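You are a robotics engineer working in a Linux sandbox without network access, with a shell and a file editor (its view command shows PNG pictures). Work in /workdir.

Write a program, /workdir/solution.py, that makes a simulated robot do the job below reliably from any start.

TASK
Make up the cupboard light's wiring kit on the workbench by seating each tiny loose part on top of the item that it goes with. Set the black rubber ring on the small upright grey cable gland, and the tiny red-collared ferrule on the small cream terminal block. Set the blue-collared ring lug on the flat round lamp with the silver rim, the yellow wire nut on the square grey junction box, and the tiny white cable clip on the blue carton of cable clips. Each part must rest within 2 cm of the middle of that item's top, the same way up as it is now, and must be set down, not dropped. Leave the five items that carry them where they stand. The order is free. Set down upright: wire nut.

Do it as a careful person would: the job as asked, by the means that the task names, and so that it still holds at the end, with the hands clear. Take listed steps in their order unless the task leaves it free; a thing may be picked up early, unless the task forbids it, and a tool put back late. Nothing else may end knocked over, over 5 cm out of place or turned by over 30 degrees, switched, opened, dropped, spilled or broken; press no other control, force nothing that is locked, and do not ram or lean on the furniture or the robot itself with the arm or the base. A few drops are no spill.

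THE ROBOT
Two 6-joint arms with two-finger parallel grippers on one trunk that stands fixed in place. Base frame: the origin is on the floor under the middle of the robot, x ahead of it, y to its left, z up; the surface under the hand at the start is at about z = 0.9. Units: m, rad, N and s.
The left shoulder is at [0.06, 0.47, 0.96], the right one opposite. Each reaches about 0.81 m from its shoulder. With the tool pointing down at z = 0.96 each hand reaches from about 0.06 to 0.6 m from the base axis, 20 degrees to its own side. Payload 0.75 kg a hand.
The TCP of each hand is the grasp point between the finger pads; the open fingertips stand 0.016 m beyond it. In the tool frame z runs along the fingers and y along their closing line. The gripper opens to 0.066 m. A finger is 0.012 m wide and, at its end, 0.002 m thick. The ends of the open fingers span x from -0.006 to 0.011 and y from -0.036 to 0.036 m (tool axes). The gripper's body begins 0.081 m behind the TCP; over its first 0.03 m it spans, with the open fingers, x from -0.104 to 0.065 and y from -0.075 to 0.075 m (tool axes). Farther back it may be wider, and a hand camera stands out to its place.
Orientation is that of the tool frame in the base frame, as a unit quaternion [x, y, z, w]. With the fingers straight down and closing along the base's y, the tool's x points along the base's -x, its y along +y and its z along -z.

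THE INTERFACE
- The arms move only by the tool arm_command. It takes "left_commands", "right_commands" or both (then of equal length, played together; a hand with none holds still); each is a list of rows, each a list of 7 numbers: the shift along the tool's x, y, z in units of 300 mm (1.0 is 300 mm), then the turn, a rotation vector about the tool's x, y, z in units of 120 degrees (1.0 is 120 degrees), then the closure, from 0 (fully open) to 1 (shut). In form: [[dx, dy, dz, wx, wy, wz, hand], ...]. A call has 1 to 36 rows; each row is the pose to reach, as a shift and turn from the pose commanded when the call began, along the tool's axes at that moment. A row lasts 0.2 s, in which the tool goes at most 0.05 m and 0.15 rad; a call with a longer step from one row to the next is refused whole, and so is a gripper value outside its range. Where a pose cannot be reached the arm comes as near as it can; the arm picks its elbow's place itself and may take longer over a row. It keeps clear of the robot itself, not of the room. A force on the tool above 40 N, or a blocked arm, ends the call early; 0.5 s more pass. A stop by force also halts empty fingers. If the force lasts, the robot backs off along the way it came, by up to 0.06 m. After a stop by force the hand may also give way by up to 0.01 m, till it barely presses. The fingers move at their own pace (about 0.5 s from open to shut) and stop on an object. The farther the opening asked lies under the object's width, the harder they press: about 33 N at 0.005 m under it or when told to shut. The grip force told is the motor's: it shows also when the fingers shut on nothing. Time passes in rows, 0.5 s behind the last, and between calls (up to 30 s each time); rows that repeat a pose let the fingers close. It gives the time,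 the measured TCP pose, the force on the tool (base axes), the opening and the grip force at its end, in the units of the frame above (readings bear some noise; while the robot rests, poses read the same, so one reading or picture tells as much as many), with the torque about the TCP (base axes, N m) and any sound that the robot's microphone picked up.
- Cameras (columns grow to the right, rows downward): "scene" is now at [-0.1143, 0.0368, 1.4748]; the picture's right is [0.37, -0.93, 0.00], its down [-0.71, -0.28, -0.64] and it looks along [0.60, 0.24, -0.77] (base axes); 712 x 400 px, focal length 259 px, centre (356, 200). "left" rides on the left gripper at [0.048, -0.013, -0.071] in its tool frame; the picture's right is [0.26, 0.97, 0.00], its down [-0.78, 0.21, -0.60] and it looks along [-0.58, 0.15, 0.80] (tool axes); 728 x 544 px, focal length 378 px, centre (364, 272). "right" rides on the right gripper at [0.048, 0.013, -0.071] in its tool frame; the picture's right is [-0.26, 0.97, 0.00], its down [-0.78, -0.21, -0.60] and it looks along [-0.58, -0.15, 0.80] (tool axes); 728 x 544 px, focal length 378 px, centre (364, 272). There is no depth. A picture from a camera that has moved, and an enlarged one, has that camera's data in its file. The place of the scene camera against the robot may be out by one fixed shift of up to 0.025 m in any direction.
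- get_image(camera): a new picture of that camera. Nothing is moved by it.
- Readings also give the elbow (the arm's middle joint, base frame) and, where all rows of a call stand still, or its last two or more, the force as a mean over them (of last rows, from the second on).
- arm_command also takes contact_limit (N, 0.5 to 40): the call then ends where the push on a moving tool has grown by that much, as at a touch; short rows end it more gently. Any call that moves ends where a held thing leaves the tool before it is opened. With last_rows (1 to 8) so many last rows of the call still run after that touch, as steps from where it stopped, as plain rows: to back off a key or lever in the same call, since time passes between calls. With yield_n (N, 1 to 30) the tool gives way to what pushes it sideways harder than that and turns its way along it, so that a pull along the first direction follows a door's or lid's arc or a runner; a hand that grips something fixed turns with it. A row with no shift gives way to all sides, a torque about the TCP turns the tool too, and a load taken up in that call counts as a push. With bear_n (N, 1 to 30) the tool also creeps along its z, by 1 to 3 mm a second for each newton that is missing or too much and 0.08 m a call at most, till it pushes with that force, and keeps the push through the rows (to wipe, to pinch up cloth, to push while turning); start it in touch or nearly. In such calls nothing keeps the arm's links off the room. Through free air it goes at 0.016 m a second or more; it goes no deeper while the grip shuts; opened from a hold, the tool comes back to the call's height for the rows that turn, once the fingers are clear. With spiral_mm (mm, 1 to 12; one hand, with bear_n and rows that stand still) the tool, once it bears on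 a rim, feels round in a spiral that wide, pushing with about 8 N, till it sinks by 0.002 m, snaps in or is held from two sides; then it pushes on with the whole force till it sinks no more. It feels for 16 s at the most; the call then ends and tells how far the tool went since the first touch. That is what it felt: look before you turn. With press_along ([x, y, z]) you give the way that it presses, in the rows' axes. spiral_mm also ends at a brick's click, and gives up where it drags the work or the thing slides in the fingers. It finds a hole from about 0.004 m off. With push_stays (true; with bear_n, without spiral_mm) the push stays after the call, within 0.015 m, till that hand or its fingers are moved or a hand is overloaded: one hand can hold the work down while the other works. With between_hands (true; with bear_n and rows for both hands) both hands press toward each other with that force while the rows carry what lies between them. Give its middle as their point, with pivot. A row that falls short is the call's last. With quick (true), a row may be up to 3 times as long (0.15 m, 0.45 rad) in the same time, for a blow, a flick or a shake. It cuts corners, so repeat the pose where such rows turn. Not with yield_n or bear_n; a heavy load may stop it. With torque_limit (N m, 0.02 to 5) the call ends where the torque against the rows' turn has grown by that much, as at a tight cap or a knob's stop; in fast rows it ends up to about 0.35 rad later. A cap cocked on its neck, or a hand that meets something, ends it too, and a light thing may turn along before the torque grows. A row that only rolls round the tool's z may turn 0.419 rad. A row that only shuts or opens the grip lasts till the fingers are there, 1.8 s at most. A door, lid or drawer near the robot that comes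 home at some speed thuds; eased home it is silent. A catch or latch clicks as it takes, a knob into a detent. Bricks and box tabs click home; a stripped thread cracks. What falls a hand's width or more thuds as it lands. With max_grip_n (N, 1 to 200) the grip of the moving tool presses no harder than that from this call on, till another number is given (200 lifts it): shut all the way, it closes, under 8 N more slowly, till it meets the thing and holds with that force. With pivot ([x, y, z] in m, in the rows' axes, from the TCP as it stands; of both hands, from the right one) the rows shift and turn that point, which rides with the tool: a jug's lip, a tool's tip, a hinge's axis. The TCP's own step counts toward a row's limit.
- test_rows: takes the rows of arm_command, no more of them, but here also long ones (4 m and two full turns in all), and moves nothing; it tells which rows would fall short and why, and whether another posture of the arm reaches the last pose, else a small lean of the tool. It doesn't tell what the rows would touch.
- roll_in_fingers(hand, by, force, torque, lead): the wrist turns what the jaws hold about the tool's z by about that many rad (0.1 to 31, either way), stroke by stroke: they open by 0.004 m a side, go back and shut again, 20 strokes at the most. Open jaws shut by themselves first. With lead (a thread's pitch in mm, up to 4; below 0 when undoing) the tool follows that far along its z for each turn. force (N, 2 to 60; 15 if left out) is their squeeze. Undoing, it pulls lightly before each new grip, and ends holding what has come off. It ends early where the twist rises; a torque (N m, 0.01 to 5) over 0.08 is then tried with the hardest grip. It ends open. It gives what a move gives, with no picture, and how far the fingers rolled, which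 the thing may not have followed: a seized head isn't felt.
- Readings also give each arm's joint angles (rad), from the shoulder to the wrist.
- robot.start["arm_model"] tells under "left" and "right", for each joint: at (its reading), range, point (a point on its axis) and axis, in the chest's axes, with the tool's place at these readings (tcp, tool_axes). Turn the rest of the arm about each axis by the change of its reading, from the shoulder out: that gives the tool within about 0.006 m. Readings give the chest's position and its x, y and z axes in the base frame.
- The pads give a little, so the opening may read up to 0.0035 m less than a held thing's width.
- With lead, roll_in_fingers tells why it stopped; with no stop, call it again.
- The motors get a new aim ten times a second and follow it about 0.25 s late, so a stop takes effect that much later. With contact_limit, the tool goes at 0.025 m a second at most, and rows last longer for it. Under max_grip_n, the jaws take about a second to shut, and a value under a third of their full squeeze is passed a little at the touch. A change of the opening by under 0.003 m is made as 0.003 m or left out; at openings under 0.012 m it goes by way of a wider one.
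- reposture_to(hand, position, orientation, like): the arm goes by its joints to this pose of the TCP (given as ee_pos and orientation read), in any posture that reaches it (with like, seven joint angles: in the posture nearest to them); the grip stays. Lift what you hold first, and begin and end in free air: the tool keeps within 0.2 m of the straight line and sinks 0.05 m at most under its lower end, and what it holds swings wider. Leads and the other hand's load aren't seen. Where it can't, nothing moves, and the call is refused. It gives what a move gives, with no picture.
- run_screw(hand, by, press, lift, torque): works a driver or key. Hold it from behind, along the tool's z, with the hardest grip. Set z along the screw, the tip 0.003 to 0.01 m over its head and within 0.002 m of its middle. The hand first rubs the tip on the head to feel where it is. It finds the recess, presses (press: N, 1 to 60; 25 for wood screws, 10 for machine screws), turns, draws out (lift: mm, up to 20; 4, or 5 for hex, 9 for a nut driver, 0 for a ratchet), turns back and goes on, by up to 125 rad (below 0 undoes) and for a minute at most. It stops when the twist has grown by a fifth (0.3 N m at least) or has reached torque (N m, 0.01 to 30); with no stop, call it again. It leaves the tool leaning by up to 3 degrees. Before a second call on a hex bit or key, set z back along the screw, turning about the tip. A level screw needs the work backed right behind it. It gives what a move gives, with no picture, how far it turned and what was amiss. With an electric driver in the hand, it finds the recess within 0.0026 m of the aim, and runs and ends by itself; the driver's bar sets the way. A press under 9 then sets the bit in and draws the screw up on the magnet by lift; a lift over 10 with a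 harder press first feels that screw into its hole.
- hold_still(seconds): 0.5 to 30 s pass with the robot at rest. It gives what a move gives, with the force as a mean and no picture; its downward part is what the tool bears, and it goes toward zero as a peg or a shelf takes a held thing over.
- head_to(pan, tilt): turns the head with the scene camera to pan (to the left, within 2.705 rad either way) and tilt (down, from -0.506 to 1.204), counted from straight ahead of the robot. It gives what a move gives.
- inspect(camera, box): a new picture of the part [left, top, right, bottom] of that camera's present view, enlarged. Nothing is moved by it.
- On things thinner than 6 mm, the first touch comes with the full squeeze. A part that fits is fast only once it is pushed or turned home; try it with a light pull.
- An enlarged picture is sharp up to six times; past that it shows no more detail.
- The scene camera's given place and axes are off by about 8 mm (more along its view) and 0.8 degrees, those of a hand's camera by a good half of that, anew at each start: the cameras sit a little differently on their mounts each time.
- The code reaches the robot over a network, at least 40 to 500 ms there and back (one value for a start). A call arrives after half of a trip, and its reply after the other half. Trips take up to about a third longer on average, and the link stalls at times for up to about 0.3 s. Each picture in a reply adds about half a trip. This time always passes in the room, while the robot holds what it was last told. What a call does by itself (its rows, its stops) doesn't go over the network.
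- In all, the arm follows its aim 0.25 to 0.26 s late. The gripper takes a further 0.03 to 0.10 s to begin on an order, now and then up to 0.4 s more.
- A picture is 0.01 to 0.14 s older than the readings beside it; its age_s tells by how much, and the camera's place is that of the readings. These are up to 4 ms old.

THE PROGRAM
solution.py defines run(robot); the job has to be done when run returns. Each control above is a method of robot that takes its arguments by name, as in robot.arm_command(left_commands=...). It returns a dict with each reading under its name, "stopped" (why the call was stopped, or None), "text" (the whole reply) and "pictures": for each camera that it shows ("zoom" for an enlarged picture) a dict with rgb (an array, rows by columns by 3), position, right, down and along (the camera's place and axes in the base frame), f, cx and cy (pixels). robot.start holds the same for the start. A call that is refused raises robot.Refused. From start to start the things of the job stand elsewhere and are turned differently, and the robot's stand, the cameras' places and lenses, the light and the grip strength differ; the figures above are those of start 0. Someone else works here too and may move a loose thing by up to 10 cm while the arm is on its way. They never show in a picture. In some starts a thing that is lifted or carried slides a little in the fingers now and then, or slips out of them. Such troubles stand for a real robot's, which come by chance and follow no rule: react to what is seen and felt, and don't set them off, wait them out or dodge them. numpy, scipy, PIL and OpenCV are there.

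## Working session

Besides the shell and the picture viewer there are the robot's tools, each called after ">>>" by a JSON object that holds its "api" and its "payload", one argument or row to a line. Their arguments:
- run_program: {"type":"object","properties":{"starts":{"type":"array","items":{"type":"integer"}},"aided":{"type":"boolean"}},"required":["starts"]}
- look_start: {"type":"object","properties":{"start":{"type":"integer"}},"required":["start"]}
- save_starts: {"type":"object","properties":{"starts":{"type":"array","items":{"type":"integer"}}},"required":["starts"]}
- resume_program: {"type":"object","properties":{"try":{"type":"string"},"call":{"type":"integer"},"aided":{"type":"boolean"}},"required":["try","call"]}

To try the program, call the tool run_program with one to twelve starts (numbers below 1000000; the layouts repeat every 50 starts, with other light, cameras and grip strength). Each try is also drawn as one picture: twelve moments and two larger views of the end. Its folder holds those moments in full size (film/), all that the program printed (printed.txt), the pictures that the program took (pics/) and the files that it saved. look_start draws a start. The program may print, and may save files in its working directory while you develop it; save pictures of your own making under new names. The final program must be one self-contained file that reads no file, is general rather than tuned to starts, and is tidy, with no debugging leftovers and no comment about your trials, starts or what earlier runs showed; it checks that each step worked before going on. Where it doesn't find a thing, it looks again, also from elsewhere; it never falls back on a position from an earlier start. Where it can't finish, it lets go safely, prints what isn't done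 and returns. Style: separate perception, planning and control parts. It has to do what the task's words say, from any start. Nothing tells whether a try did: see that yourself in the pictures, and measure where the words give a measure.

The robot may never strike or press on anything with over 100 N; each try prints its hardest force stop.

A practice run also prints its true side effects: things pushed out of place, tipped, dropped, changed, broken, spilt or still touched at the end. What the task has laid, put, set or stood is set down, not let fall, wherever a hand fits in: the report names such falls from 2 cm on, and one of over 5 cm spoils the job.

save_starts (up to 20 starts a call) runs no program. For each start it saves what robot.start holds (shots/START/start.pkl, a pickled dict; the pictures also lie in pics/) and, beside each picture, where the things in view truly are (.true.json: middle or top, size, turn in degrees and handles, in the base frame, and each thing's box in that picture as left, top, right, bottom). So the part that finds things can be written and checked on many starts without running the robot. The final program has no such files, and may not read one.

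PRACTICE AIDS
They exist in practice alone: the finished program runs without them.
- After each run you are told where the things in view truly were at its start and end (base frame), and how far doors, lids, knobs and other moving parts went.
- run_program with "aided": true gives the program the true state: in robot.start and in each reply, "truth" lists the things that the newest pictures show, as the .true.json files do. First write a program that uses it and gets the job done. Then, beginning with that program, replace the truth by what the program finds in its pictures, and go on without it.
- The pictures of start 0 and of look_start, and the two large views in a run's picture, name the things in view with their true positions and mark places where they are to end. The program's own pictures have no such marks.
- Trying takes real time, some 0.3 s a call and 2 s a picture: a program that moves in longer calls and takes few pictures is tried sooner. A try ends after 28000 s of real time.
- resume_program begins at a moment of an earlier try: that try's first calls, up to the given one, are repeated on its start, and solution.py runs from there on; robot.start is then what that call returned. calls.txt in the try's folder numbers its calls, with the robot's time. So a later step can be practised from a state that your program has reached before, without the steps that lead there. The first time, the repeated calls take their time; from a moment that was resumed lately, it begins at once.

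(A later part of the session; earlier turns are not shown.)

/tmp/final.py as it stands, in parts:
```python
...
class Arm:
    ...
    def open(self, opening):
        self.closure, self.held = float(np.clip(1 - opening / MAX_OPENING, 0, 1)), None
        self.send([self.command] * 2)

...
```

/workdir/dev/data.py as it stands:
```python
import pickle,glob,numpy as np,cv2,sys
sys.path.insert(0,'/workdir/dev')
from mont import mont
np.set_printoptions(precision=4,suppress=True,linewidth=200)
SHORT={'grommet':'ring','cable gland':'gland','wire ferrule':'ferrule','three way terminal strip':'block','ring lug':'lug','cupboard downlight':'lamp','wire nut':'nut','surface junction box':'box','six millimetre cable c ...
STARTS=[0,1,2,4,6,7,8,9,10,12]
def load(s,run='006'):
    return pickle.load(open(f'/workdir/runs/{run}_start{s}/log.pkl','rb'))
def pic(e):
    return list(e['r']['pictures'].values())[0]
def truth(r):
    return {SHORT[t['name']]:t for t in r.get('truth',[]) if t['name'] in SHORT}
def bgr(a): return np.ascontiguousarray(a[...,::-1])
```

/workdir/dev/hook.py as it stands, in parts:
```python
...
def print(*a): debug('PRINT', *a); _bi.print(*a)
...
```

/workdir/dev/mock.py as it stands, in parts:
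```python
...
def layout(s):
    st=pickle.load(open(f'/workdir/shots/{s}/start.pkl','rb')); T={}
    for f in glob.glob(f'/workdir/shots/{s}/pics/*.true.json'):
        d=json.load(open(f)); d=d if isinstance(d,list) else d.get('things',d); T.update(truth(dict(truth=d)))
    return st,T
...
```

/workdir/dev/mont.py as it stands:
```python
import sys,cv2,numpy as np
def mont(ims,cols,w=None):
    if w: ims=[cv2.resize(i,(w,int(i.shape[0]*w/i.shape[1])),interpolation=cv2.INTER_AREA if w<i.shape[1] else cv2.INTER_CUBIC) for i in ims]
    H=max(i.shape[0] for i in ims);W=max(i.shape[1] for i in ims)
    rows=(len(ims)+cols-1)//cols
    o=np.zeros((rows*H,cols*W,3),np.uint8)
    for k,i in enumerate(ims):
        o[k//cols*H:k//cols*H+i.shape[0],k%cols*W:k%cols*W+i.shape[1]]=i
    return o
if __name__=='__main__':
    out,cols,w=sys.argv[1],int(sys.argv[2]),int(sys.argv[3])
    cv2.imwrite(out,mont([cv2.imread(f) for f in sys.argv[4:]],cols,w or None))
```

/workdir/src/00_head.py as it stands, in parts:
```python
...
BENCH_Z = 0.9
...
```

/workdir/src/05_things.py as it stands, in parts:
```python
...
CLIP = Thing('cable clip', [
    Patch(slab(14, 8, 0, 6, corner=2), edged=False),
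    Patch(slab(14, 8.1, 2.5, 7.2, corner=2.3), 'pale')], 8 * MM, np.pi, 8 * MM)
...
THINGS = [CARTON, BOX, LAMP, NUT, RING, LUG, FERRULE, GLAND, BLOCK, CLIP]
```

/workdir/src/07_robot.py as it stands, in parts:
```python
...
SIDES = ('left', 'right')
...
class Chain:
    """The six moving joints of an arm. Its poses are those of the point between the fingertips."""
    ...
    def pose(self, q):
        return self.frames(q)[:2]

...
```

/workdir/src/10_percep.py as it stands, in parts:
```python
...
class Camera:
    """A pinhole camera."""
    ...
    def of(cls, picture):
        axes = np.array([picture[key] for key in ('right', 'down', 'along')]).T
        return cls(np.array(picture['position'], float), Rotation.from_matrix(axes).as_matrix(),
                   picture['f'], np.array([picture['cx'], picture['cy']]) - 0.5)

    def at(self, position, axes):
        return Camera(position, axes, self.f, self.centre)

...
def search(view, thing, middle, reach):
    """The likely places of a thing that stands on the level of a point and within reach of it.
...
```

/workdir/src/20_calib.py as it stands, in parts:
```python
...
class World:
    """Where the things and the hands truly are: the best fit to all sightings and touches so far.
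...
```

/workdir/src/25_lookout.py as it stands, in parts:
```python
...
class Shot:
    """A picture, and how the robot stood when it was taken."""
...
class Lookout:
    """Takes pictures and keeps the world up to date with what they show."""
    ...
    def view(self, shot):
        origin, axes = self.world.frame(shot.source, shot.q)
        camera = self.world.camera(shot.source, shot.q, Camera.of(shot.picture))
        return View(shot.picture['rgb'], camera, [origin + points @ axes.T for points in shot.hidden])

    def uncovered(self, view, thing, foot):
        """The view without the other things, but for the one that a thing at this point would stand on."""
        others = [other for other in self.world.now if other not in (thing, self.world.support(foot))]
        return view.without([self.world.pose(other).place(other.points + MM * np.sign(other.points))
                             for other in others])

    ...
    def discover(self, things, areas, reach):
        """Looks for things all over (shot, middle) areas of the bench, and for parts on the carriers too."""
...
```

```bash
cd /workdir; sed -n 960,1409p solution.py
```

```text
        spots = np.array(list(product(xs, ys, [BENCH_Z])))
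        for shape, _ in self.obstacles([part]):
            spots = spots[outside(shape, spots[:, :2]) > 35 * MM]
        return sorted(spots, key=lambda spot: norm(spot - near))

    def asides(self, side, q, part, lean):
        """Stances and free spots at which a hand can set down the part that it holds, the nearest first."""
        for spot in self.free_spots(self.world.frame(side, q)[0], part)[:40:2]:
            stances = self.stances(side, lean, part, spot, ANY_YAW)
            if stances:
                yield min(stances, key=lambda stance: stance.cost + 0.1 * abs(stance.q[5] - q[5])), spot

    def next_move(self, part):
        """The transfer of a part to its carrier or, if that is awkward, to a free spot from which it is easy."""
        for thing in (part, CARRIER[part]):
            if thing not in self.world.now:
                raise Lost(thing, 'is not found')
        pose, goal = self.world.pose(part), self.world.top(CARRIER[part])
        best = self.transfer(part, pose.foot, across(part, pose.yaw), goal, ANY_YAW)
        if best.cost > RELAY_COST:
            for spot in self.free_spots(np.array([0.3, 0.0, BENCH_Z]), part)[:8]:
                second = self.transfer(part, spot, ANY_YAW, goal, ANY_YAW)
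                if second.cost < RELAY_COST:
                    first = self.transfer(part, pose.foot, across(part, pose.yaw), spot, across(part, second.take.yaw))
                    first.cost += second.cost + RELAY_COST / 2
                    best = min(best, first, key=lambda transfer: transfer.cost)
        if best.take is None:
            raise Trouble(f'the {part.name} is out of reach')
        return best

    def line(self, side, q, tip, tool):
        """Joint angles along a straight way to a near pose."""
        start, axes = self.world.frame(side, q)
        twist, path = turn_vector(tool @ axes.T), [q]
        for share in np.linspace(0, 1, 2 + int(norm(tip - start) / (15 * MM)))[1:]:
            path.append(self.joints(side, start + share * (tip - start), turn(twist, share) @ axes, path[-1]))
            if path[-1] is None:
                raise Trouble('the pose is out of reach')
        return path[1:]

    def lift(self, points, obstacles, margin):
        """How far these points must rise to keep a margin from all obstacles."""
        return max([0.0] + [top + margin - points[outside(shape, points[:, :2]) < margin, 2].min(initial=np.inf)
                            for shape, top in obstacles])

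    def above(self, stance, tip, body):
        """Joint angles that hold the hand as in a stance at a point, or higher if its body has no room there."""
        lift = self.lift(tip + body @ stance.tool.T, self.obstacles(), 4 * MM)
        return self.raised(stance.side, tip + lift * Z, stance.tool, stance.q)

    def route(self, side, start, end, body, held):
        """Joint angles along a way between two postures that rises over whatever stands between them.

        A part is carried low, unless a carrier has gone missing and may be anywhere.
        """
        height = 35 * MM if held and all(map(self.world.pose, CARRIER.values())) else 80 * MM
        count = 2 + int(abs(end - start)[:5].max() / 0.04 + abs(end - start)[5] / 0.15)
        postures = np.linspace(start, end, count)
        tips, tools = self.world.frame(side, postures)
        obstacles, lifts = self.obstacles(), np.zeros(count)
        for i, (tip, tool) in enumerate(zip(tips, tools)):
            points = tip + body @ tool.T
            floor = BENCH_Z + min(20 * MM + min(norm(tip - tips[0]), norm(tip - tips[-1])), height)
            lifts[i] = max(self.lift(points, obstacles, 15 * MM), floor - points[:, 2].min())
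        way = np.append(0, np.cumsum(norm(np.diff(tips, axis=0))))
        lifts = (lifts - 0.8 * abs(way[:, None] - way)).max(1)
        return [self.raised(side, tip + lift * Z, tool, q) if lift > 0 else q
                for q, tip, tool, lift in zip(postures, tips, tools, lifts)] + [end]


# ======================================================================================
# Control
# ======================================================================================

ROW_TIME = 0.2
QUICK, CAREFUL, CREEP = 0.12, 0.05, 0.02        # speeds of the fingertips
GRIP_FORCE = 7.0


class Arm:
    """Moves one arm by its joints, making up for their sag and friction."""

    def __init__(self, robot, side, world, planner):
        self.robot, self.side, self.world, self.planner = robot, side, world, planner
        self.chain = world.chains[side]
        self.closure, self.held, self.load = 0.0, None, None
        self.read(robot.start)
        self.anchor()

    def read(self, reply):
        self.q = self.chain.read(reply, self.side)
        self.opening = reply[self.side + '_opening']

    def anchor(self):
        """Commands the arm to where it is, so that the command from which rows count is known."""
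        self.ways = np.zeros(6)
        self.command = self.q + self.lead(self.q, self.ways)
        tip, tool = self.chain.pose(self.command)
        try:
            self.read(self.robot.reposture_to(hand=self.side, position=(tip - tool @ TIP).tolist(),
                                              orientation=Rotation.from_matrix(tool).as_quat().tolist(),
                                              like=np.insert(self.command, 2, 0).tolist()))
        except self.robot.Refused:
            self.command = self.q

    @property
    def pose(self):
        return self.world.frame(self.side, self.q)

    @property
    def level(self):
        return lowest(*self.pose, self.opening)

    def lead(self, q, ways):
        """How far the command must lie from q to hold the joints there (way 0) or to drag them there (1, -1)."""
        reach = self.chain.loads(q)[1]
        sag = np.array([0, -1 - 46 * reach, -6, 0, 0, 0])
        friction = np.array([3.8, 5.6 + 31 * reach, 9.5, 2, 5.3, 5.3])
        return (sag + friction * ways) / 1000

    def send(self, commands, **options):
        """Plays joint commands as rows. Returns False if the robot stopped early."""
        rows = [self.command]
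        for command in commands:
            (a, a_axes), (b, b_axes) = self.chain.pose(rows[-1]), self.chain.pose(command)
            count = 1 + int(max(norm(b - a) / 0.042, norm(turn_vector(b_axes @ a_axes.T)) / 0.135))
            rows += list(np.linspace(rows[-1], command, count + 1)[1:])
        for first in range(1, len(rows), 36):
            tips, tools = self.chain.pose(np.array(rows[first - 1:first + 36]))
            points = tips - tools @ TIP
            shifts = (points[1:] - points[0]) @ tools[0] / 0.3
            turns = turn_vector(tools[0].T @ tools[1:]) / np.radians(120)
            table = np.column_stack([shifts, turns, np.full(len(shifts), self.closure)])
            reply = self.robot.arm_command(**{self.side + '_commands': table.tolist()}, **options)
            self.read(reply)
            if reply['stopped']:
                self.anchor()
                return False
            self.command = rows[first - 1 + len(table)]
        return True

    def follow(self, path, speed):
        """Goes through these joint angles, slowing down at the end and where the elbow is nearly straight."""
        path = np.array([self.q, *path])
        steps = np.diff(path, axis=0)
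        lengths = np.maximum(norm(np.diff(self.chain.pose(path)[0], axis=0)), abs(steps).max(1) * 0.22)
        speeds = np.where(path[1:, 2] < 1.0, min(speed, CAREFUL), speed)
        times = np.append(0, np.cumsum(lengths / speeds + 1e-6))
        moments = np.linspace(0, times[-1], 2 + int(times[-1] / ROW_TIME))
        moments = np.concatenate([moments[:-1], times[-1] - moments[1] * np.array([0.4, 0.1, 0])])
        rows = np.column_stack([np.interp(moments, times, joint) for joint in path.T])

        commands = []
        for i, row in enumerate(rows):
            if i < len(rows) - 3:
                ahead = rows[max(i + 2, 3)] - row
                self.ways = np.where(abs(ahead) > 0.0012, np.sign(ahead), self.ways)
            commands.append(row + self.lead(row, self.ways))
        return self.send(commands)

    def relax(self):
        """Slowly takes the strain off the joints, so that they neither press nor creep."""
        self.ways = np.zeros(6)
        self.send(np.linspace(self.command, self.q + self.lead(self.q, self.ways), 6)[1:])

    def travel(self, q):
        """Goes to a far posture, over whatever stands in the way."""
        for speed in (QUICK, CAREFUL, CAREFUL, CREEP):
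            done = self.follow(self.planner.route(self.side, self.q, q, self.body, self.held), speed)
            self.check_hold()
            if done:
                return
        raise Trouble('the arm is blocked')

    @property
    def body(self):
        """Points on the hand and on what it holds."""
        return np.vstack([hand_points(self.opening), self.load]) if self.held else hand_points(self.opening)

    def move(self, tip, tool, speed=CAREFUL):
        """Goes straight to a near pose."""
        done = self.follow(self.planner.line(self.side, self.q, tip, tool), speed)
        self.check_hold()
        return done

    def rise(self, level):
        tip, tool = self.pose
        if tip[2] < level - 10 * MM:
            self.follow([self.planner.raised(self.side, np.append(tip[:2], z), tool, self.q)
                         for z in np.arange(tip[2], level, 10 * MM)], CAREFUL)

    def touch_down(self, tip, tool):
        """Settles just over a point, then sinks along the vertical till something bears the hand."""
        for _ in range(5):
            if (abs(self.pose[0] - tip - 7 * MM * Z) < [1.2 * MM, 1.2 * MM, 3 * MM]).all():
                break
            self.move(tip + 7 * MM * Z, tool)
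        aim = tip[2] - 2 * MM
        for _ in range(10):
            before = self.pose[0][2]
            done = self.move(np.append(tip[:2], aim), tool, CREEP)
            after = self.pose[0][2]
            if done and before - after < MM and before - aim > 5 * MM:
                self.relax()
                if self.pose[0][2] < after + 1.2 * MM:
                    return
            aim = self.pose[0][2] - 6 * MM
            if aim < tip[2] - 14 * MM:
                break
        raise Trouble('no surface is felt')

    def ease_off(self):
        """Rises from a touch till the hand just bears itself."""
        start = self.level
        step = np.linalg.solve(self.chain.jacobian(self.q), np.append(1.5 * MM * Z, np.zeros(3)))
        for _ in range(12):
            self.send([self.command + step])
            if self.level > start + 0.6 * MM:
                break

    def open(self, opening):
        self.closure, self.held = float(np.clip(1 - opening / MAX_OPENING, 0, 1)), None
        self.send([self.command] * 2)

    def release(self, opening):
        """Lets go by a small opening first, which neither rolls the part nor drags what it rests on."""
        self.open(self.held.width + 6.5 * MM)
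        self.open(opening)

    def grip(self, part, pose):
        """Shuts the fingers on a part, and opens them again unless they come to its width."""
        opening, self.closure = self.opening, 1.0
        self.send([self.command] * 6, max_grip_n=GRIP_FORCE)
        if not self.fits(part):
            self.open(opening)
            raise Lost(part, 'has not been gripped')
        tip, tool = self.pose
        self.held, self.load = part, (pose.place(part.points) - tip) @ tool - [0, (pose.foot - tip) @ tool[:, 1], 0]

    def fits(self, part):
        return 0.45 * part.width < self.opening < part.width + 3 * MM

    def check_hold(self):
        if self.held and not self.fits(self.held):
            part, self.held = self.held, None
            raise Lost(part, 'has slipped from the fingers')


# ======================================================================================
# The job
# ======================================================================================

ORDER = (FERRULE, RING, LUG, NUT, CLIP)
TRIES = 6                   # for each part


@dataclass
class Grasp:
    """How the hand stood when it took a part, and where the part was."""
    stance: Stance
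    pose: Pose


class Job:
    """Seats the parts one by one, checks each step, and starts a part anew when a step has not worked."""

    def __init__(self, robot):
        self.robot = robot
        self.world = World({side: Chain(robot.start, side) for side in SIDES})
        self.lookout = Lookout(robot, self.world)
        self.planner = Planner(self.world)
        self.arms = {side: Arm(robot, side, self.world, self.planner) for side in SIDES}
        self.grasp = None

    # ---- getting ready and looking round

    def park(self, arm):
        """Takes an arm to its own side, out of the scene camera's view of the work."""
        q = self.planner.posture(arm.side, 0.33, 0.62, 1.12)
        if abs(q - arm.q).max() > 0.1:
            if abs(arm.pose[0][1]) < 0.45:
                arm.travel(self.planner.posture(arm.side, 0.34, 0.35, 1.1))
            arm.travel(q)

    def calibrate(self, arm):
        """Finds where a hand's camera sits, from its fingers, and how the arm errs, from the things on the bench."""
        shots, openings = [], []
        for (*place, opening) in CALIBRATION_POSES:
            arm.open(opening)
            arm.travel(self.planner.posture(arm.side, *place))
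            shots.append(self.lookout.hand_shot(arm))
            openings.append(arm.opening)
            if len(shots) >= 3 and self.lookout.find_mount(shots[-3:], openings[-3:]):
                break
        else:
            raise Trouble(f'the {arm.side} camera does not show its fingers clearly')
        for shot in shots:
            self.lookout.confirm(shot, 55 * MM, calibrated=False)

    def ready(self, side):
        """One arm, calibrated, with the other one out of its way."""
        for other in self.arms.values():
            if other.side != side:
                self.park(other)
        if side not in self.world.mounts:
            self.calibrate(self.arms[side])
        return self.arms[side]

    def survey(self):
        """Looks over the bench with the scene camera. Returns the things that it shows where they were."""
        for arm in self.arms.values():
            self.park(arm)
        areas = self.lookout.scene_shots()
        seen = set().union(*(self.lookout.confirm(shot) for shot, _ in areas))
        done = [thing for part in ORDER if self.world.seated(part) for thing in (part, CARRIER[part])]
        self.lookout.discover([thing for thing in THINGS if thing not in seen and thing not in done], areas, 0.2)
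        return seen

    def sweep(self):
        """Looks for the missing things with the hands' cameras, from many places."""
        for side, (x, y) in product(SIDES, SWEEP_PLACES):
            missing = [thing for thing in THINGS if thing not in self.world.now]
            if missing:
                arm = self.ready(side)
                arm.open(MAX_OPENING)
                arm.travel(self.planner.posture(side, x, y, 1.05))
                below = np.append(arm.pose[0][:2], BENCH_Z)
                self.lookout.discover(missing, [(self.lookout.hand_shot(arm), below)], 0.15)

    # ---- handling

    def hover(self, arm, stance, tip):
        arm.travel(self.planner.above(stance, tip, arm.body))

    def take(self, arm, part, stance):
        """Closes in on a part look by look, feels for the surface beside it, grips it and lifts it."""
        self.planner.tried.append((self.world.pose(part).foot, stance.tool))
        arm.open(stance.opening)
        for height, reach in ((60 * MM, 25 * MM), (HOVER + part.height / 2, 12 * MM)):
            self.hover(arm, stance, stance.tip(self.world.pose(part).foot, height))
            self.lookout.expect(arm, part, 'where it was', reach)
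        for slack in np.linspace(2 * MM, 3.6 * MM, 5):
            pose = self.world.pose(part)
            if part.symmetry:
                stance.yaw += wrap(pose.yaw - stance.yaw, np.pi)
            arm.touch_down(stance.tip(pose.foot), stance.tool)
            if abs(arm.level - pose.foot[2]) < 4 * MM:
                self.world.touches[arm.side].append((arm.q, arm.opening, pose.foot[2]))
                self.world.refit()
            self.lookout.expect(arm, part, 'between the fingers')
            miss = (stance.tip(self.world.pose(part).foot) - arm.pose[0]) @ turn(Z, stance.yaw)
            if (abs(miss) < [slack, 0.75 * slack, 2 * MM]).all():
                break
            arm.move(arm.pose[0] + 6 * MM * Z, stance.tool)
        else:
            raise Trouble(f'the fingers do not get round the {part.name}')
        self.grasp = Grasp(stance, self.world.pose(part))
        arm.grip(part, self.grasp.pose)
        self.world.forget(part)
        arm.move(arm.pose[0] + 15 * MM * Z, stance.tool)

    def put(self, arm, stance, goal):
        """Sets the held part down by touch, lets go and looks whether it is there."""
        part = arm.held
        self.hover(arm, stance, stance.tip(goal, HOVER))
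        arm.touch_down(stance.tip(goal), stance.tool)
        if self.world.support(goal) is GLAND:
            arm.ease_off()      # fingers that opened on its narrow top would tilt it
        self.world.set(part, Pose(goal + (arm.pose[0] - stance.tip(goal)) * [1, 1, 0],
                                  self.grasp.pose.yaw + stance.yaw - self.grasp.stance.yaw))
        arm.release(stance.opening)
        arm.move(arm.pose[0] + (part.height + 15 * MM) * Z, stance.tool)
        self.lookout.expect(arm, part, 'where it was set down')

    def is_free(self, arm, stance, spot):
        self.hover(arm, stance, stance.viewpoint(spot, 50 * MM))
        return self.lookout.is_bare(arm, spot)

    def seat(self, part):
        """Brings a part to its carrier, or to a spot from which it can go there."""
        self.sweep()
        move, carrier = self.planner.next_move(part), CARRIER[part]
        direct = self.world.support(move.goal) is carrier
        arm = self.ready(move.take.side)
        self.take(arm, part, move.take)
        if direct:
            self.hover(arm, move.put, move.put.viewpoint(self.world.top(carrier), 40 * MM))
            self.lookout.expect(arm, carrier, 'where it was', 20 * MM)
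        elif not self.is_free(arm, move.put, move.goal):
            raise Trouble(f'the spot for the {part.name} is not free')
        self.put(arm, move.put, self.world.top(carrier) if direct else move.goal)

    # ---- checking and mending

    def review(self, latest):
        """Makes sure that the parts which were seated before the latest one still are, from close by if need be."""
        seen = self.survey()
        for part in ORDER:
            if self.world.seated(part) and part not in seen and part is not latest:
                foot = self.world.pose(part).foot
                stance = self.planner.transfer(part, foot, ANY_YAW, foot, ANY_YAW).take
                if stance:
                    arm = self.ready(stance.side)
                    arm.open(stance.opening)
                    self.hover(arm, stance, stance.tip(foot, part.height + 15 * MM))
                    self.lookout.expect(arm, part, 'where it was set down')

    def clear_hands(self):
        """Lifts the hands, sets down what they hold on a free spot or else where it came from, and parks them."""
        for arm in self.arms.values():
            arm.rise(BENCH_Z + 80 * MM)
            if arm.held:
                asides = self.planner.asides(arm.side, arm.q, arm.held, self.grasp.stance.lean)
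                free = (aside for aside in asides if self.is_free(arm, *aside))
                self.put(arm, *next(free, (self.grasp.stance, self.grasp.pose.foot)))
        for arm in self.arms.values():
            self.park(arm)

    def attempt(self, step, *arguments, times=1):
        """Runs a step till it works, so many times at most, and tells whether it has."""
        for _ in range(times):
            try:
                step(*arguments)
                return True
            except (Trouble, self.robot.Refused, ValueError, cv2.error) as trouble:
                print(f'Trouble: {trouble}.')
                if isinstance(trouble, Lost):
                    self.world.forget(trouble.thing)
        return False

    def work(self):
        """The whole job. A part that has failed twice waits till the others have had their turn."""
        self.attempt(self.survey, times=3)
        tries = dict.fromkeys(ORDER, 0)
        while pending := [part for part in ORDER if not self.world.seated(part) and tries[part] < TRIES]:
            part = min(pending, key=lambda other: tries[other] // 2)
            tries[part] += 1
            worked = self.attempt(self.seat, part)
            if worked and all(map(self.world.seated, pending)):
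                worked = self.attempt(self.review, part)
            if not worked and not (self.attempt(self.clear_hands, times=3) and self.attempt(self.survey, times=3)):
                break
        self.attempt(self.clear_hands, times=3)
        for part in ORDER:
            if not self.world.seated(part):
                print(f'Not done: the {part.name} is not on the {CARRIER[part].name}.')


def run(robot):
    Job(robot).work()
```

```bash
cd /workdir; cat dev/lib.py | head -60; for s in 20 21 24; do echo == $s; cat runs/019_start$s/printed.txt; ls runs/019_start$s/pics/*.png | tail -16 | xargs -n1 basename | tr '\n' ' '; echo; done; ls runs/019_start20/film
```

```text
import glob,sys
sys.path.insert(0,'/workdir/dev')
from data import *
exec(''.join(open(f).read() for f in sorted(glob.glob('/workdir/src/*.py'))))
def debug(*a): pass
def debug_find(*a): pass
TH=dict(ring=RING,ferrule=FERRULE,lug=LUG,nut=NUT,clip=CLIP,gland=GLAND,block=BLOCK,lamp=LAMP,box=BOX,carton=CARTON)
NM={v:k for k,v in TH.items()}
def tfoot(t): return np.array([*t['centre'][:2],t['foot_top_z'][0]])
def crop(view,thing,pose,S=200,txt='',draw=True,k=1.5):
    cam=view.camera; P=np.vstack([cam.project(pose.place(p.points)) for p in thing.patches])
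    c=(P.min(0)+P.max(0))/2; h=max((P.max(0)-P.min(0)).max()/2*k,10); s=S/2/h
    M=np.array([[s,0,S/2-s*c[0]],[0,s,S/2-s*c[1]]])
    im=cv2.warpAffine(bgr(view.rgb),M,(S,S),flags=cv2.INTER_CUBIC)
    if draw:
        px,n,*_=edge_points(view,thing,pose)
        for u in (px-c)*s+S/2: cv2.circle(im,(int(u[0]*16),int(u[1]*16)),8,(0,255,0),-1,cv2.LINE_AA,4)
    cv2.putText(im,txt,(2,12),0,0.42,(255,255,255),1,cv2.LINE_AA)
    return im
def runlog(run):
    import os
    d=glob.glob(f'/workdir/runs/{run}')[0]; D=pickle.load(open(d+'/log.pkl','rb'))
    F=[f for f in sorted(glob.glob(d+'/pics/*.png'),key=lambda f:int(os.path.basename(f).split('_')[0])) if not os.path.basename(f).startswith('000')]
    P=[e for e in D['log'] if e['name'] in('get_image','inspect')]
    assert len(F)==len(P),(len(F),len(P))
    for e,f in zip(P,F): e['file']=f
    D['pics']={e['call']:e for e in P}
    return D
def epic(e):
    p=dict(list(e['r']['pictures'].values())[0]); p['rgb']=bgr(cv2.imread(e['file'])); return p
def replay(D,e):
    st=D['start']; W=World({h:Chain(st,h) for h in SIDES}); W.errors=e['errors']; W.mounts={k:Camera(**v) for k,v in e['mounts'].items()}
    for th in THINGS:
        if th.name in e['now']: W.now[th]=Spot(Pose(*e['now'][th.name]))
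    return W
def eshot(e):
    p=epic(e); cam=e['kw']['camera']
    if cam=='scene': return Shot('scene',p)
    hidden=[finger(e['opening']-MM,side,75*MM)*[1.15,1.03,1]+MM*Z for side in (1,-1)]
    return Shot(cam,p,e['q'],hidden+([e['load']] if e['held'] else []))
== 20
137_right.png 140_right.png 143_right.png 149_right.png 154_right.png 164_right.png 170_left.png 172_left.png 178_left.png 184_left.png 189_left.png 198_left.png 202_scene.png 203_zoom.png 204_zoom.png 205_zoom.png 
== 21
157_right.png 167_right.png 170_right.png 173_right.png 178_right.png 183_right.png 192_right.png 199_left.png 202_left.png 207_left.png 211_left.png 221_left.png 225_scene.png 226_zoom.png 227_zoom.png 228_zoom.png 
== 24
Trouble: the cable clip is out of reach.
149_right.png 154_right.png 168_right.png 172_scene.png 173_zoom.png 174_zoom.png 175_zoom.png 178_left.png 180_left.png 186_left.png 190_left.png 200_left.png 204_scene.png 205_zoom.png 206_zoom.png 207_zoom.png 
00_0s.png
01_17s.png
02_52s.png
03_69s.png
04_87s.png
05_104s.png
06_133s.png
07_163s.png
08_192s.png
09_227s.png
10_284s.png
11_305s.png
```

>>> {"api": "save_starts", "payload": {
  "starts": [20,21,22,23,24,25,26,27,28,29]
}}

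```text
shots/20: start.pkl, pics/000_scene.true.json, pics/000_right.true.json, pics/000_left.true.json
shots/21: start.pkl, pics/000_scene.true.json, pics/000_right.true.json, pics/000_left.true.json
shots/22: start.pkl, pics/000_scene.true.json, pics/000_right.true.json, pics/000_left.true.json
shots/23: start.pkl, pics/000_scene.true.json, pics/000_right.true.json, pics/000_left.true.json
shots/24: start.pkl, pics/000_scene.true.json, pics/000_right.true.json, pics/000_left.true.json
shots/25: start.pkl, pics/000_scene.true.json, pics/000_right.true.json, pics/000_left.true.json
shots/26: start.pkl, pics/000_scene.true.json, pics/000_right.true.json, pics/000_left.true.json
shots/27: start.pkl, pics/000_scene.true.json, pics/000_right.true.json, pics/000_left.true.json
shots/28: start.pkl, pics/000_scene.true.json, pics/000_right.true.json, pics/000_left.true.json
shots/29: start.pkl, pics/000_scene.true.json, pics/000_right.true.json, pics/000_left.true.json
```

```bash
cd /workdir; cat dev/data.py; cat runs/019_start20/pics/203_zoom.json; echo; head -30 runs/019_start24/calls.txt | cut -c1-160
```

```text
import pickle,glob,numpy as np,cv2,sys
sys.path.insert(0,'/workdir/dev')
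from mont import mont
np.set_printoptions(precision=4,suppress=True,linewidth=200)
SHORT={'grommet':'ring','cable gland':'gland','wire ferrule':'ferrule','three way terminal strip':'block','ring lug':'lug','cupboard downlight':'lamp','wire nut':'nut','surface junction box':'box','six millimetre cable clip':'clip','cable clip box':'carton'}
STARTS=[0,1,2,4,6,7,8,9,10,12]
def load(s,run='006'):
    return pickle.load(open(f'/workdir/runs/{run}_start{s}/log.pkl','rb'))
def pic(e):
    return list(e['r']['pictures'].values())[0]
def truth(r):
    return {SHORT[t['name']]:t for t in r.get('truth',[]) if t['name'] in SHORT}
def bgr(a): return np.ascontiguousarray(a[...,::-1])
{"position": [-0.1016, 0.0001, 1.4826], "right": [0.0008, -1.0, 0.0], "down": [-0.7164, -0.0006, -0.6977], "along": [0.6977, 0.0006, -0.7164], "f": 877.5, "cx": 777.1, "cy": 150.4, "age_s": 0.031}
1 0.8 s reposture_to
2 1.6 s reposture_to
3 4.0 s arm_command
4 7.6 s arm_command
5 11.4 s arm_command
6 15.0 s arm_command
7 16.2 s head_to
8 16.3 s get_image
9 16.4 s inspect
10 16.6 s inspect
11 16.7 s inspect
12 22.5 s arm_command
13 27.1 s arm_command
14 27.2 s get_image
15 28.6 s arm_command
16 32.0 s arm_command
17 32.1 s get_image
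18 34.2 s arm_command
19 41.4 s arm_command
20 41.5 s get_image
21 43.8 s arm_command
22 51.6 s arm_command
23 52.6 s arm_command
24 52.7 s get_image
25 54.6 s arm_command
26 54.6 s get_image
27 56.5 s arm_command
28 58.1 s arm_command
29 59.6 s arm_command
30 61.2 s arm_command
```

```bash
cd /workdir; cat dev/mont.py; python - <<'E'
import json
d=json.load(open('shots/24/pics/000_scene.true.json'))
print(json.dumps(d)[:1800])
E
```

```text
import sys,cv2,numpy as np
def mont(ims,cols,w=None):
    if w: ims=[cv2.resize(i,(w,int(i.shape[0]*w/i.shape[1])),interpolation=cv2.INTER_AREA if w<i.shape[1] else cv2.INTER_CUBIC) for i in ims]
    H=max(i.shape[0] for i in ims);W=max(i.shape[1] for i in ims)
    rows=(len(ims)+cols-1)//cols
    o=np.zeros((rows*H,cols*W,3),np.uint8)
    for k,i in enumerate(ims):
        o[k//cols*H:k//cols*H+i.shape[0],k%cols*W:k%cols*W+i.shape[1]]=i
    return o
if __name__=='__main__':
    out,cols,w=sys.argv[1],int(sys.argv[2]),int(sys.argv[3])
    cv2.imwrite(out,mont([cv2.imread(f) for f in sys.argv[4:]],cols,w or None))
{"time_s": 0.0, "things": [{"name": "wire nut", "centre": [0.322, -0.242, 0.911], "size": [0.013, 0.013, 0.022], "yaw": 71.0, "tilt": 0, "foot_top_z": [0.9, 0.922], "box": [499, 267, 507, 276]}, {"name": "surface junction box", "centre": [0.459, -0.147, 0.92], "size": [0.08, 0.08, 0.04], "yaw": -60.0, "tilt": 0, "foot_top_z": [0.9, 0.94], "box": [439, 202, 480, 236]}, {"name": "ring lug", "centre": [0.295, 0.071, 0.903], "size": [0.026, 0.011, 0.006], "yaw": -66.0, "tilt": 0, "foot_top_z": [0.9, 0.906], "box": [361, 256, 372, 260]}, {"name": "cupboard downlight", "centre": [0.473, 0.019, 0.906], "size": [0.068, 0.068, 0.012], "yaw": -55.0, "tilt": 0, "foot_top_z": [0.9, 0.912], "box": [385, 200, 409, 219]}, {"name": "wire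 ferrule", "centre": [0.369, 0.062, 0.903], "size": [0.009, 0.007, 0.006], "yaw": -155.0, "tilt": 0, "foot_top_z": [0.9, 0.906]}, {"name": "three way terminal strip", "centre": [0.386, 0.118, 0.907], "size": [0.03, 0.018, 0.014], "yaw": 85.0, "tilt": 0, "foot_top_z": [0.9, 0.914], "box": [350, 221, 362, 231]}, {"name": "grommet", "centre": [0.515, 0.18, 0.903], "size": [0.022, 0.021, 0.007], "yaw": 102.0, "tilt": 0, "foot_top_z": [0.9, 0.907], "box": [341, 188, 349, 195]}, {"name": "cable gland", "centre": [0.367, 0.215, 0.915], "size": [0.029, 0.028, 0.03], "yaw": -122.0, "tilt": 0, "foot_top_z": [0.9, 0.93], "box": [313, 215, 324, 231]}, {"name": "cable clip box", "centre": [0.399, 0.332, 0.927], "size": [0.1, 0.065, 0.055], "yaw": 40.0, "tilt": 0, "foot_top_z": [0.9, 0.955], "box": [262, 183, 299, 227]}, {"name": "front panel dowel", "centre": [0.584, 0.322, 0.931], "moves": "slides", "axis": [0.0, 0.0, -1.0], "now": 0.0, "shut_open": [0.0, 0.01]}, {"name": "middle panel dowel", "centre": [0.664, 0.324, 0.931], "moves": "slides", "axis": [0.0, 0.0, -
```

```bash
cd /workdir; cat > dev/endview.py <<'E'
"""endview.py OUT run1 run2 ... : crops of the last scene zooms round each carrier (truth from shots/)"""
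import sys,json,glob,os,re
sys.path.insert(0,'/workdir/dev')
from data import *
out=sys.argv[1]; names=sys.argv[2].split(','); ims=[]
for run in sys.argv[3:]:
    s=run.split('start')[1]
    T={}
    for f in glob.glob(f'/workdir/shots/{s}/pics/*.true.json'):
        for t in json.load(open(f))['things']:
            if t['name'] in SHORT: T[SHORT[t['name']]]=t
    Z=sorted(glob.glob(f'{run}/pics/*_zoom.png'),key=lambda f:int(os.path.basename(f).split('_')[0]))[-3:]
    for n in names:
        if n not in T: ims.append(np.zeros((190,190,3),np.uint8)); continue
        p=np.array([*T[n]['centre'][:2],T[n]['foot_top_z'][1]]); best=None
        for f in Z:
            c=json.load(open(f[:-3]+'json')); im=cv2.imread(f); d=p-c['position']
            u=np.array([d@c['right'],d@c['down']])/(d@c['along'])*c['f']+[c['cx'],c['cy']]
            m=min(u[0],u[1],im.shape[1]-u[0],im.shape[0]-u[1])
            if best is None or m>best[0]: best=(m,u,im,c['f']/(d@c['along']))
        m,u,im,k=best; S=190; sc=S/(k*0.13)
        o=cv2.warpAffine(im,np.array([[sc,0,S/2-sc*u[0]],[0,sc,S/2-sc*u[1]]]),(S,S),flags=cv2.INTER_CUBIC)
        cv2.putText(o,f'{s} {n}',(2,12),0,0.45,(255,255,255),1,cv2.LINE_AA); ims.append(o)
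cv2.imwrite(out,mont(ims,10 if len(ims)>=10 else len(ims)))
E
python dev/endview.py pics/end019.png block,lamp,gland,box,carton runs/019_start2?
```

```text
(no output)
```

View /workdir/pics/end019.png

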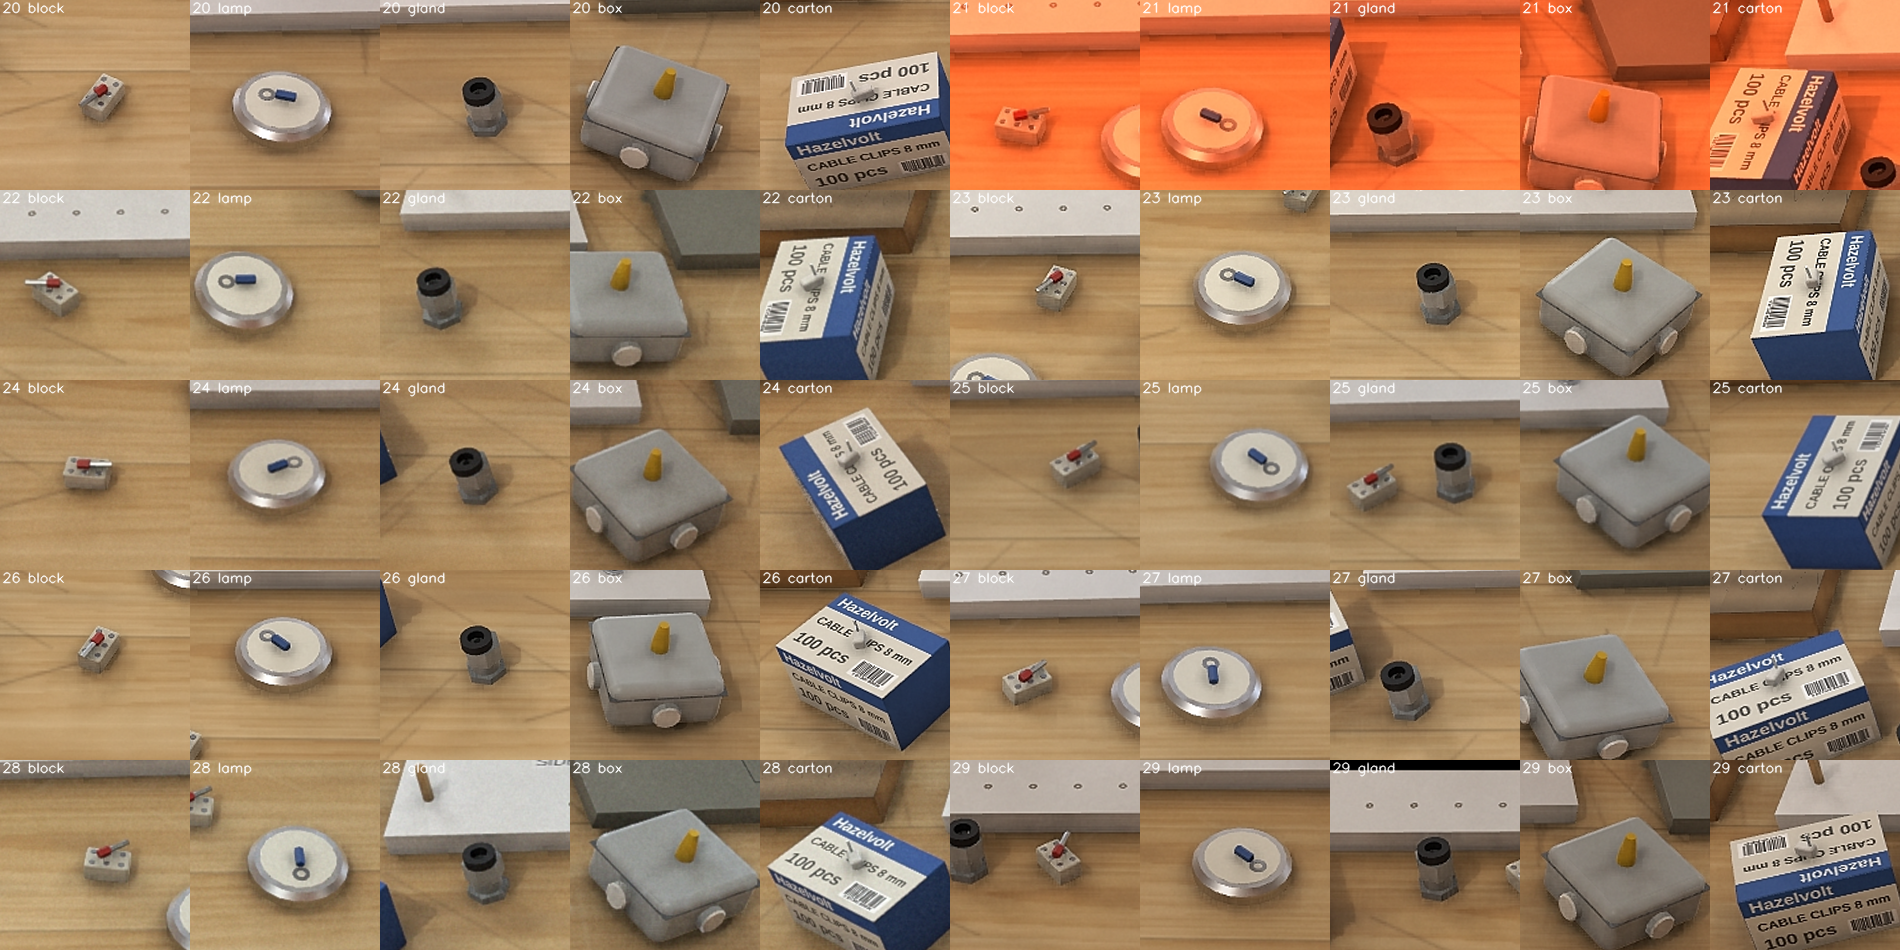

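```bash
cd /workdir; ls runs/019_start24/pics/*.png | xargs -n1 basename | tr '\n' ' '; python dev/mont.py pics/s24.png 3 620 runs/019_start24/pics/{009,010,011,173,174,175}_zoom.png; python - <<'E'
import json,glob
for f in glob.glob('/workdir/shots/24/pics/*.true.json'):
    print(f,[(t['name'],t['centre']) for t in json.load(open(f))['things'] if 'clip' in t['name']])
E
```

```text
000_left.png 000_right.png 000_scene.png 010_scene.png 011_zoom.png 012_zoom.png 013_zoom.png 017_left.png 021_left.png 026_left.png 031_left.png 033_left.png 039_left.png 044_left.png 060_left.png 064_left.png 067_left.png 073_left.png 078_left.png 096_left.png 100_left.png 102_left.png 108_left.png 113_left.png 124_left.png 131_right.png 134_right.png 138_right.png 141_right.png 143_right.png 149_right.png 154_right.png 168_right.png 172_scene.png 173_zoom.png 174_zoom.png 175_zoom.png 178_left.png 180_left.png 186_left.png 190_left.png 200_left.png 204_scene.png 205_zoom.png 206_zoom.png 207_zoom.png /workdir/shots/24/pics/000_scene.true.json [('cable clip box', [0.399, 0.332, 0.927])]
/workdir/shots/24/pics/000_right.true.json [('cable clip box', [0.399, 0.332, 0.927])]
/workdir/shots/24/pics/000_left.true.json [('cable clip box', [0.399, 0.332, 0.927])][ WARN:0@0.009] global loadsave.cpp:275 findDecoder imread_('runs/019_start24/pics/009_zoom.png'): can't open/read file: check file path/integrity
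[ WARN:0@0.009] global loadsave.cpp:275 findDecoder imread_('runs/019_start24/pics/010_zoom.png'): can't open/read file: check file path/integrity
Traceback (most recent call last):
  File "/workdir/dev/mont.py", line 12, in <module>
    cv2.imwrite(out,mont([cv2.imread(f) for f in sys.argv[4:]],cols,w or None))
                    ~~~~^^^^^^^^^^^^^^^^^^^^^^^^^^^^^^^^^^^^^^^^^^^^^^^^^^^^^^
  File "/workdir/dev/mont.py", line 3, in mont
    if w: ims=[cv2.resize(i,(w,int(i.shape[0]*w/i.shape[1])),interpolation=cv2.INTER_AREA if w<i.shape[1] else cv2.INTER_CUBIC) for i in ims]
                                   ^^^^^^^
AttributeError: 'NoneType' object has no attribute 'shape'
```

View /workdir/pics/s24.png

```text
The path /workdir/pics/s24.png does not exist. Please provide a valid path.
```

```bash
cd /workdir; python dev/mont.py pics/s24.png 2 900 runs/019_start24/pics/{011,013,173,175}_zoom.png
```

```text
(no output)
```

View /workdir/pics/s24.png

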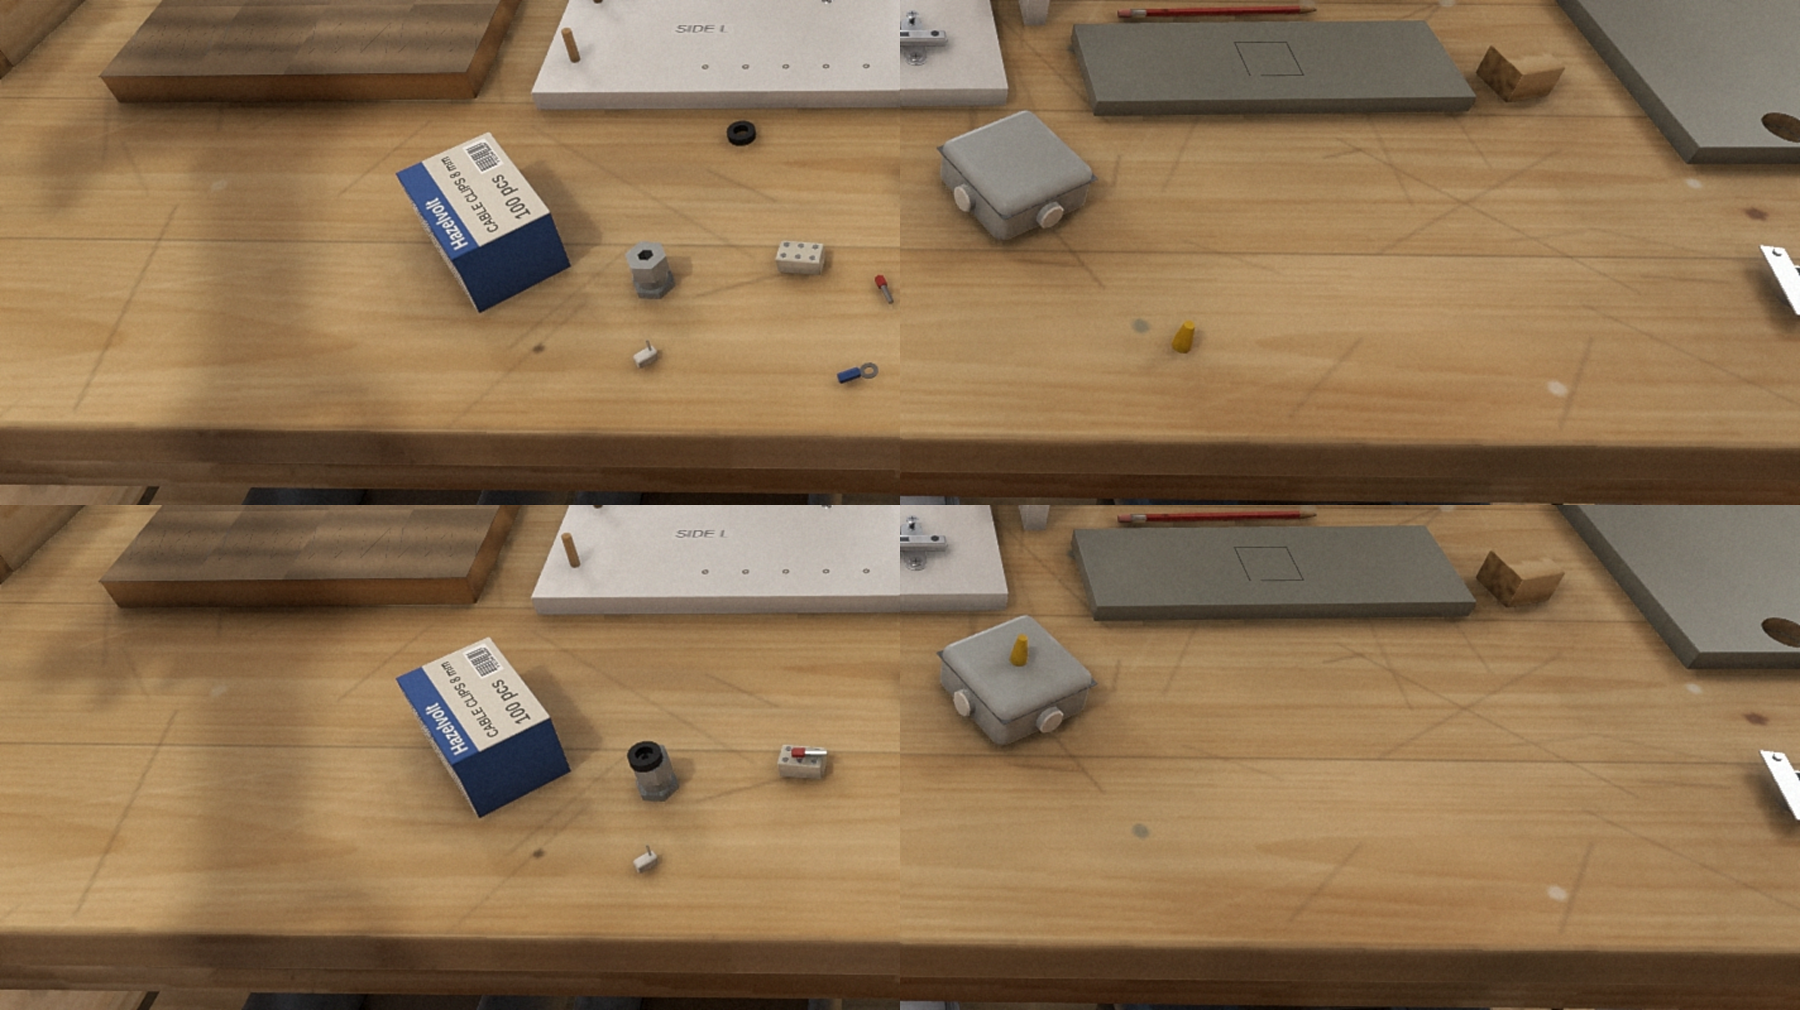

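```bash
cd /workdir; cat > dev/survey_replay.py <<'E'
import sys,json,os
sys.path.insert(0,'/workdir/dev')
from lib import *
def P(f):
    p=json.load(open(f[:-3]+'json')); p['rgb']=bgr(cv2.imread(f)); return p
def first_survey(run,k=0):
    s=run.split('start')[1]
    F=sorted(glob.glob(f'{run}/pics/*.png'),key=lambda f:int(os.path.basename(f).split('_')[0]))
    Zs=[f for f in F if 'zoom' in f][3*k:3*k+3]; sc=[f for f in F if 'scene' in f][1]
    st=pickle.load(open('/workdir/shots/24/start.pkl','rb'))
    W=World({h:Chain(st,h) for h in SIDES}); whole=Camera.of(P(sc))
    W.mounts['head']=whole; W.mounts['scene']=whole.at(np.zeros(3),np.eye(3))
    areas=[(Shot('scene',P(f)),np.array([0.41,y,BENCH_Z])) for f,y in zip(Zs,(0.3,0,-0.3))]
    return W,Lookout(None,W),areas
if __name__=='__main__':
    run=sys.argv[1]
    for k in (0,1):
        W,L,areas=first_survey(run,k)
        L.discover([t for t in THINGS if t is not CLIP],areas,0.2)
        for shot,m in areas:
            v=L.view(shot)
            for f in search(L.uncovered(v,CLIP,m),CLIP,m,0.2): print(k,f.pose.foot,round(f.certainty,3))
E
python dev/survey_replay.py runs/019_start24
```

```text
0 [0.3151 0.2157 0.8992] 0.997
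0 [0.5545 0.3445 0.9003] 0.0
0 [0.5565 0.3488 0.9015] 0.0
0 [0.5721 0.3553 0.9003] 0.0
0 [ 0.5596 -0.1387  0.9002] 0.0
0 [ 0.5785 -0.1449  0.9001] 0.0
0 [ 0.5816 -0.1447  0.9002] 0.0
0 [ 0.5596 -0.1387  0.9002] 0.0
0 [ 0.5618 -0.1421  0.9008] 0.0
0 [ 0.2913 -0.4571  0.9004] 0.128
0 [ 0.5618 -0.1421  0.9008] 0.0
0 [ 0.5663 -0.2156  0.9001] 0.0
1 [0.315  0.2156 0.8992] 0.992
1 [0.3685 0.2222 0.9007] 0.0
1 [0.3784 0.2122 0.8998] 0.0
1 [0.5566 0.3488 0.9014] 0.0
1 [ 0.5597 -0.1388  0.9002] 0.0
1 [ 0.5706 -0.1444  0.9002] 0.0
1 [ 0.5819 -0.1448  0.9002] 0.0
1 [ 0.5597 -0.1388  0.9002] 0.0
1 [ 0.5618 -0.1423  0.9009] 0.0
1 [ 0.5661 -0.2157  0.9   ] 0.0
1 [ 0.2916 -0.4572  0.9004] 0.131
1 [ 0.5596 -0.139   0.9002] 0.0
```

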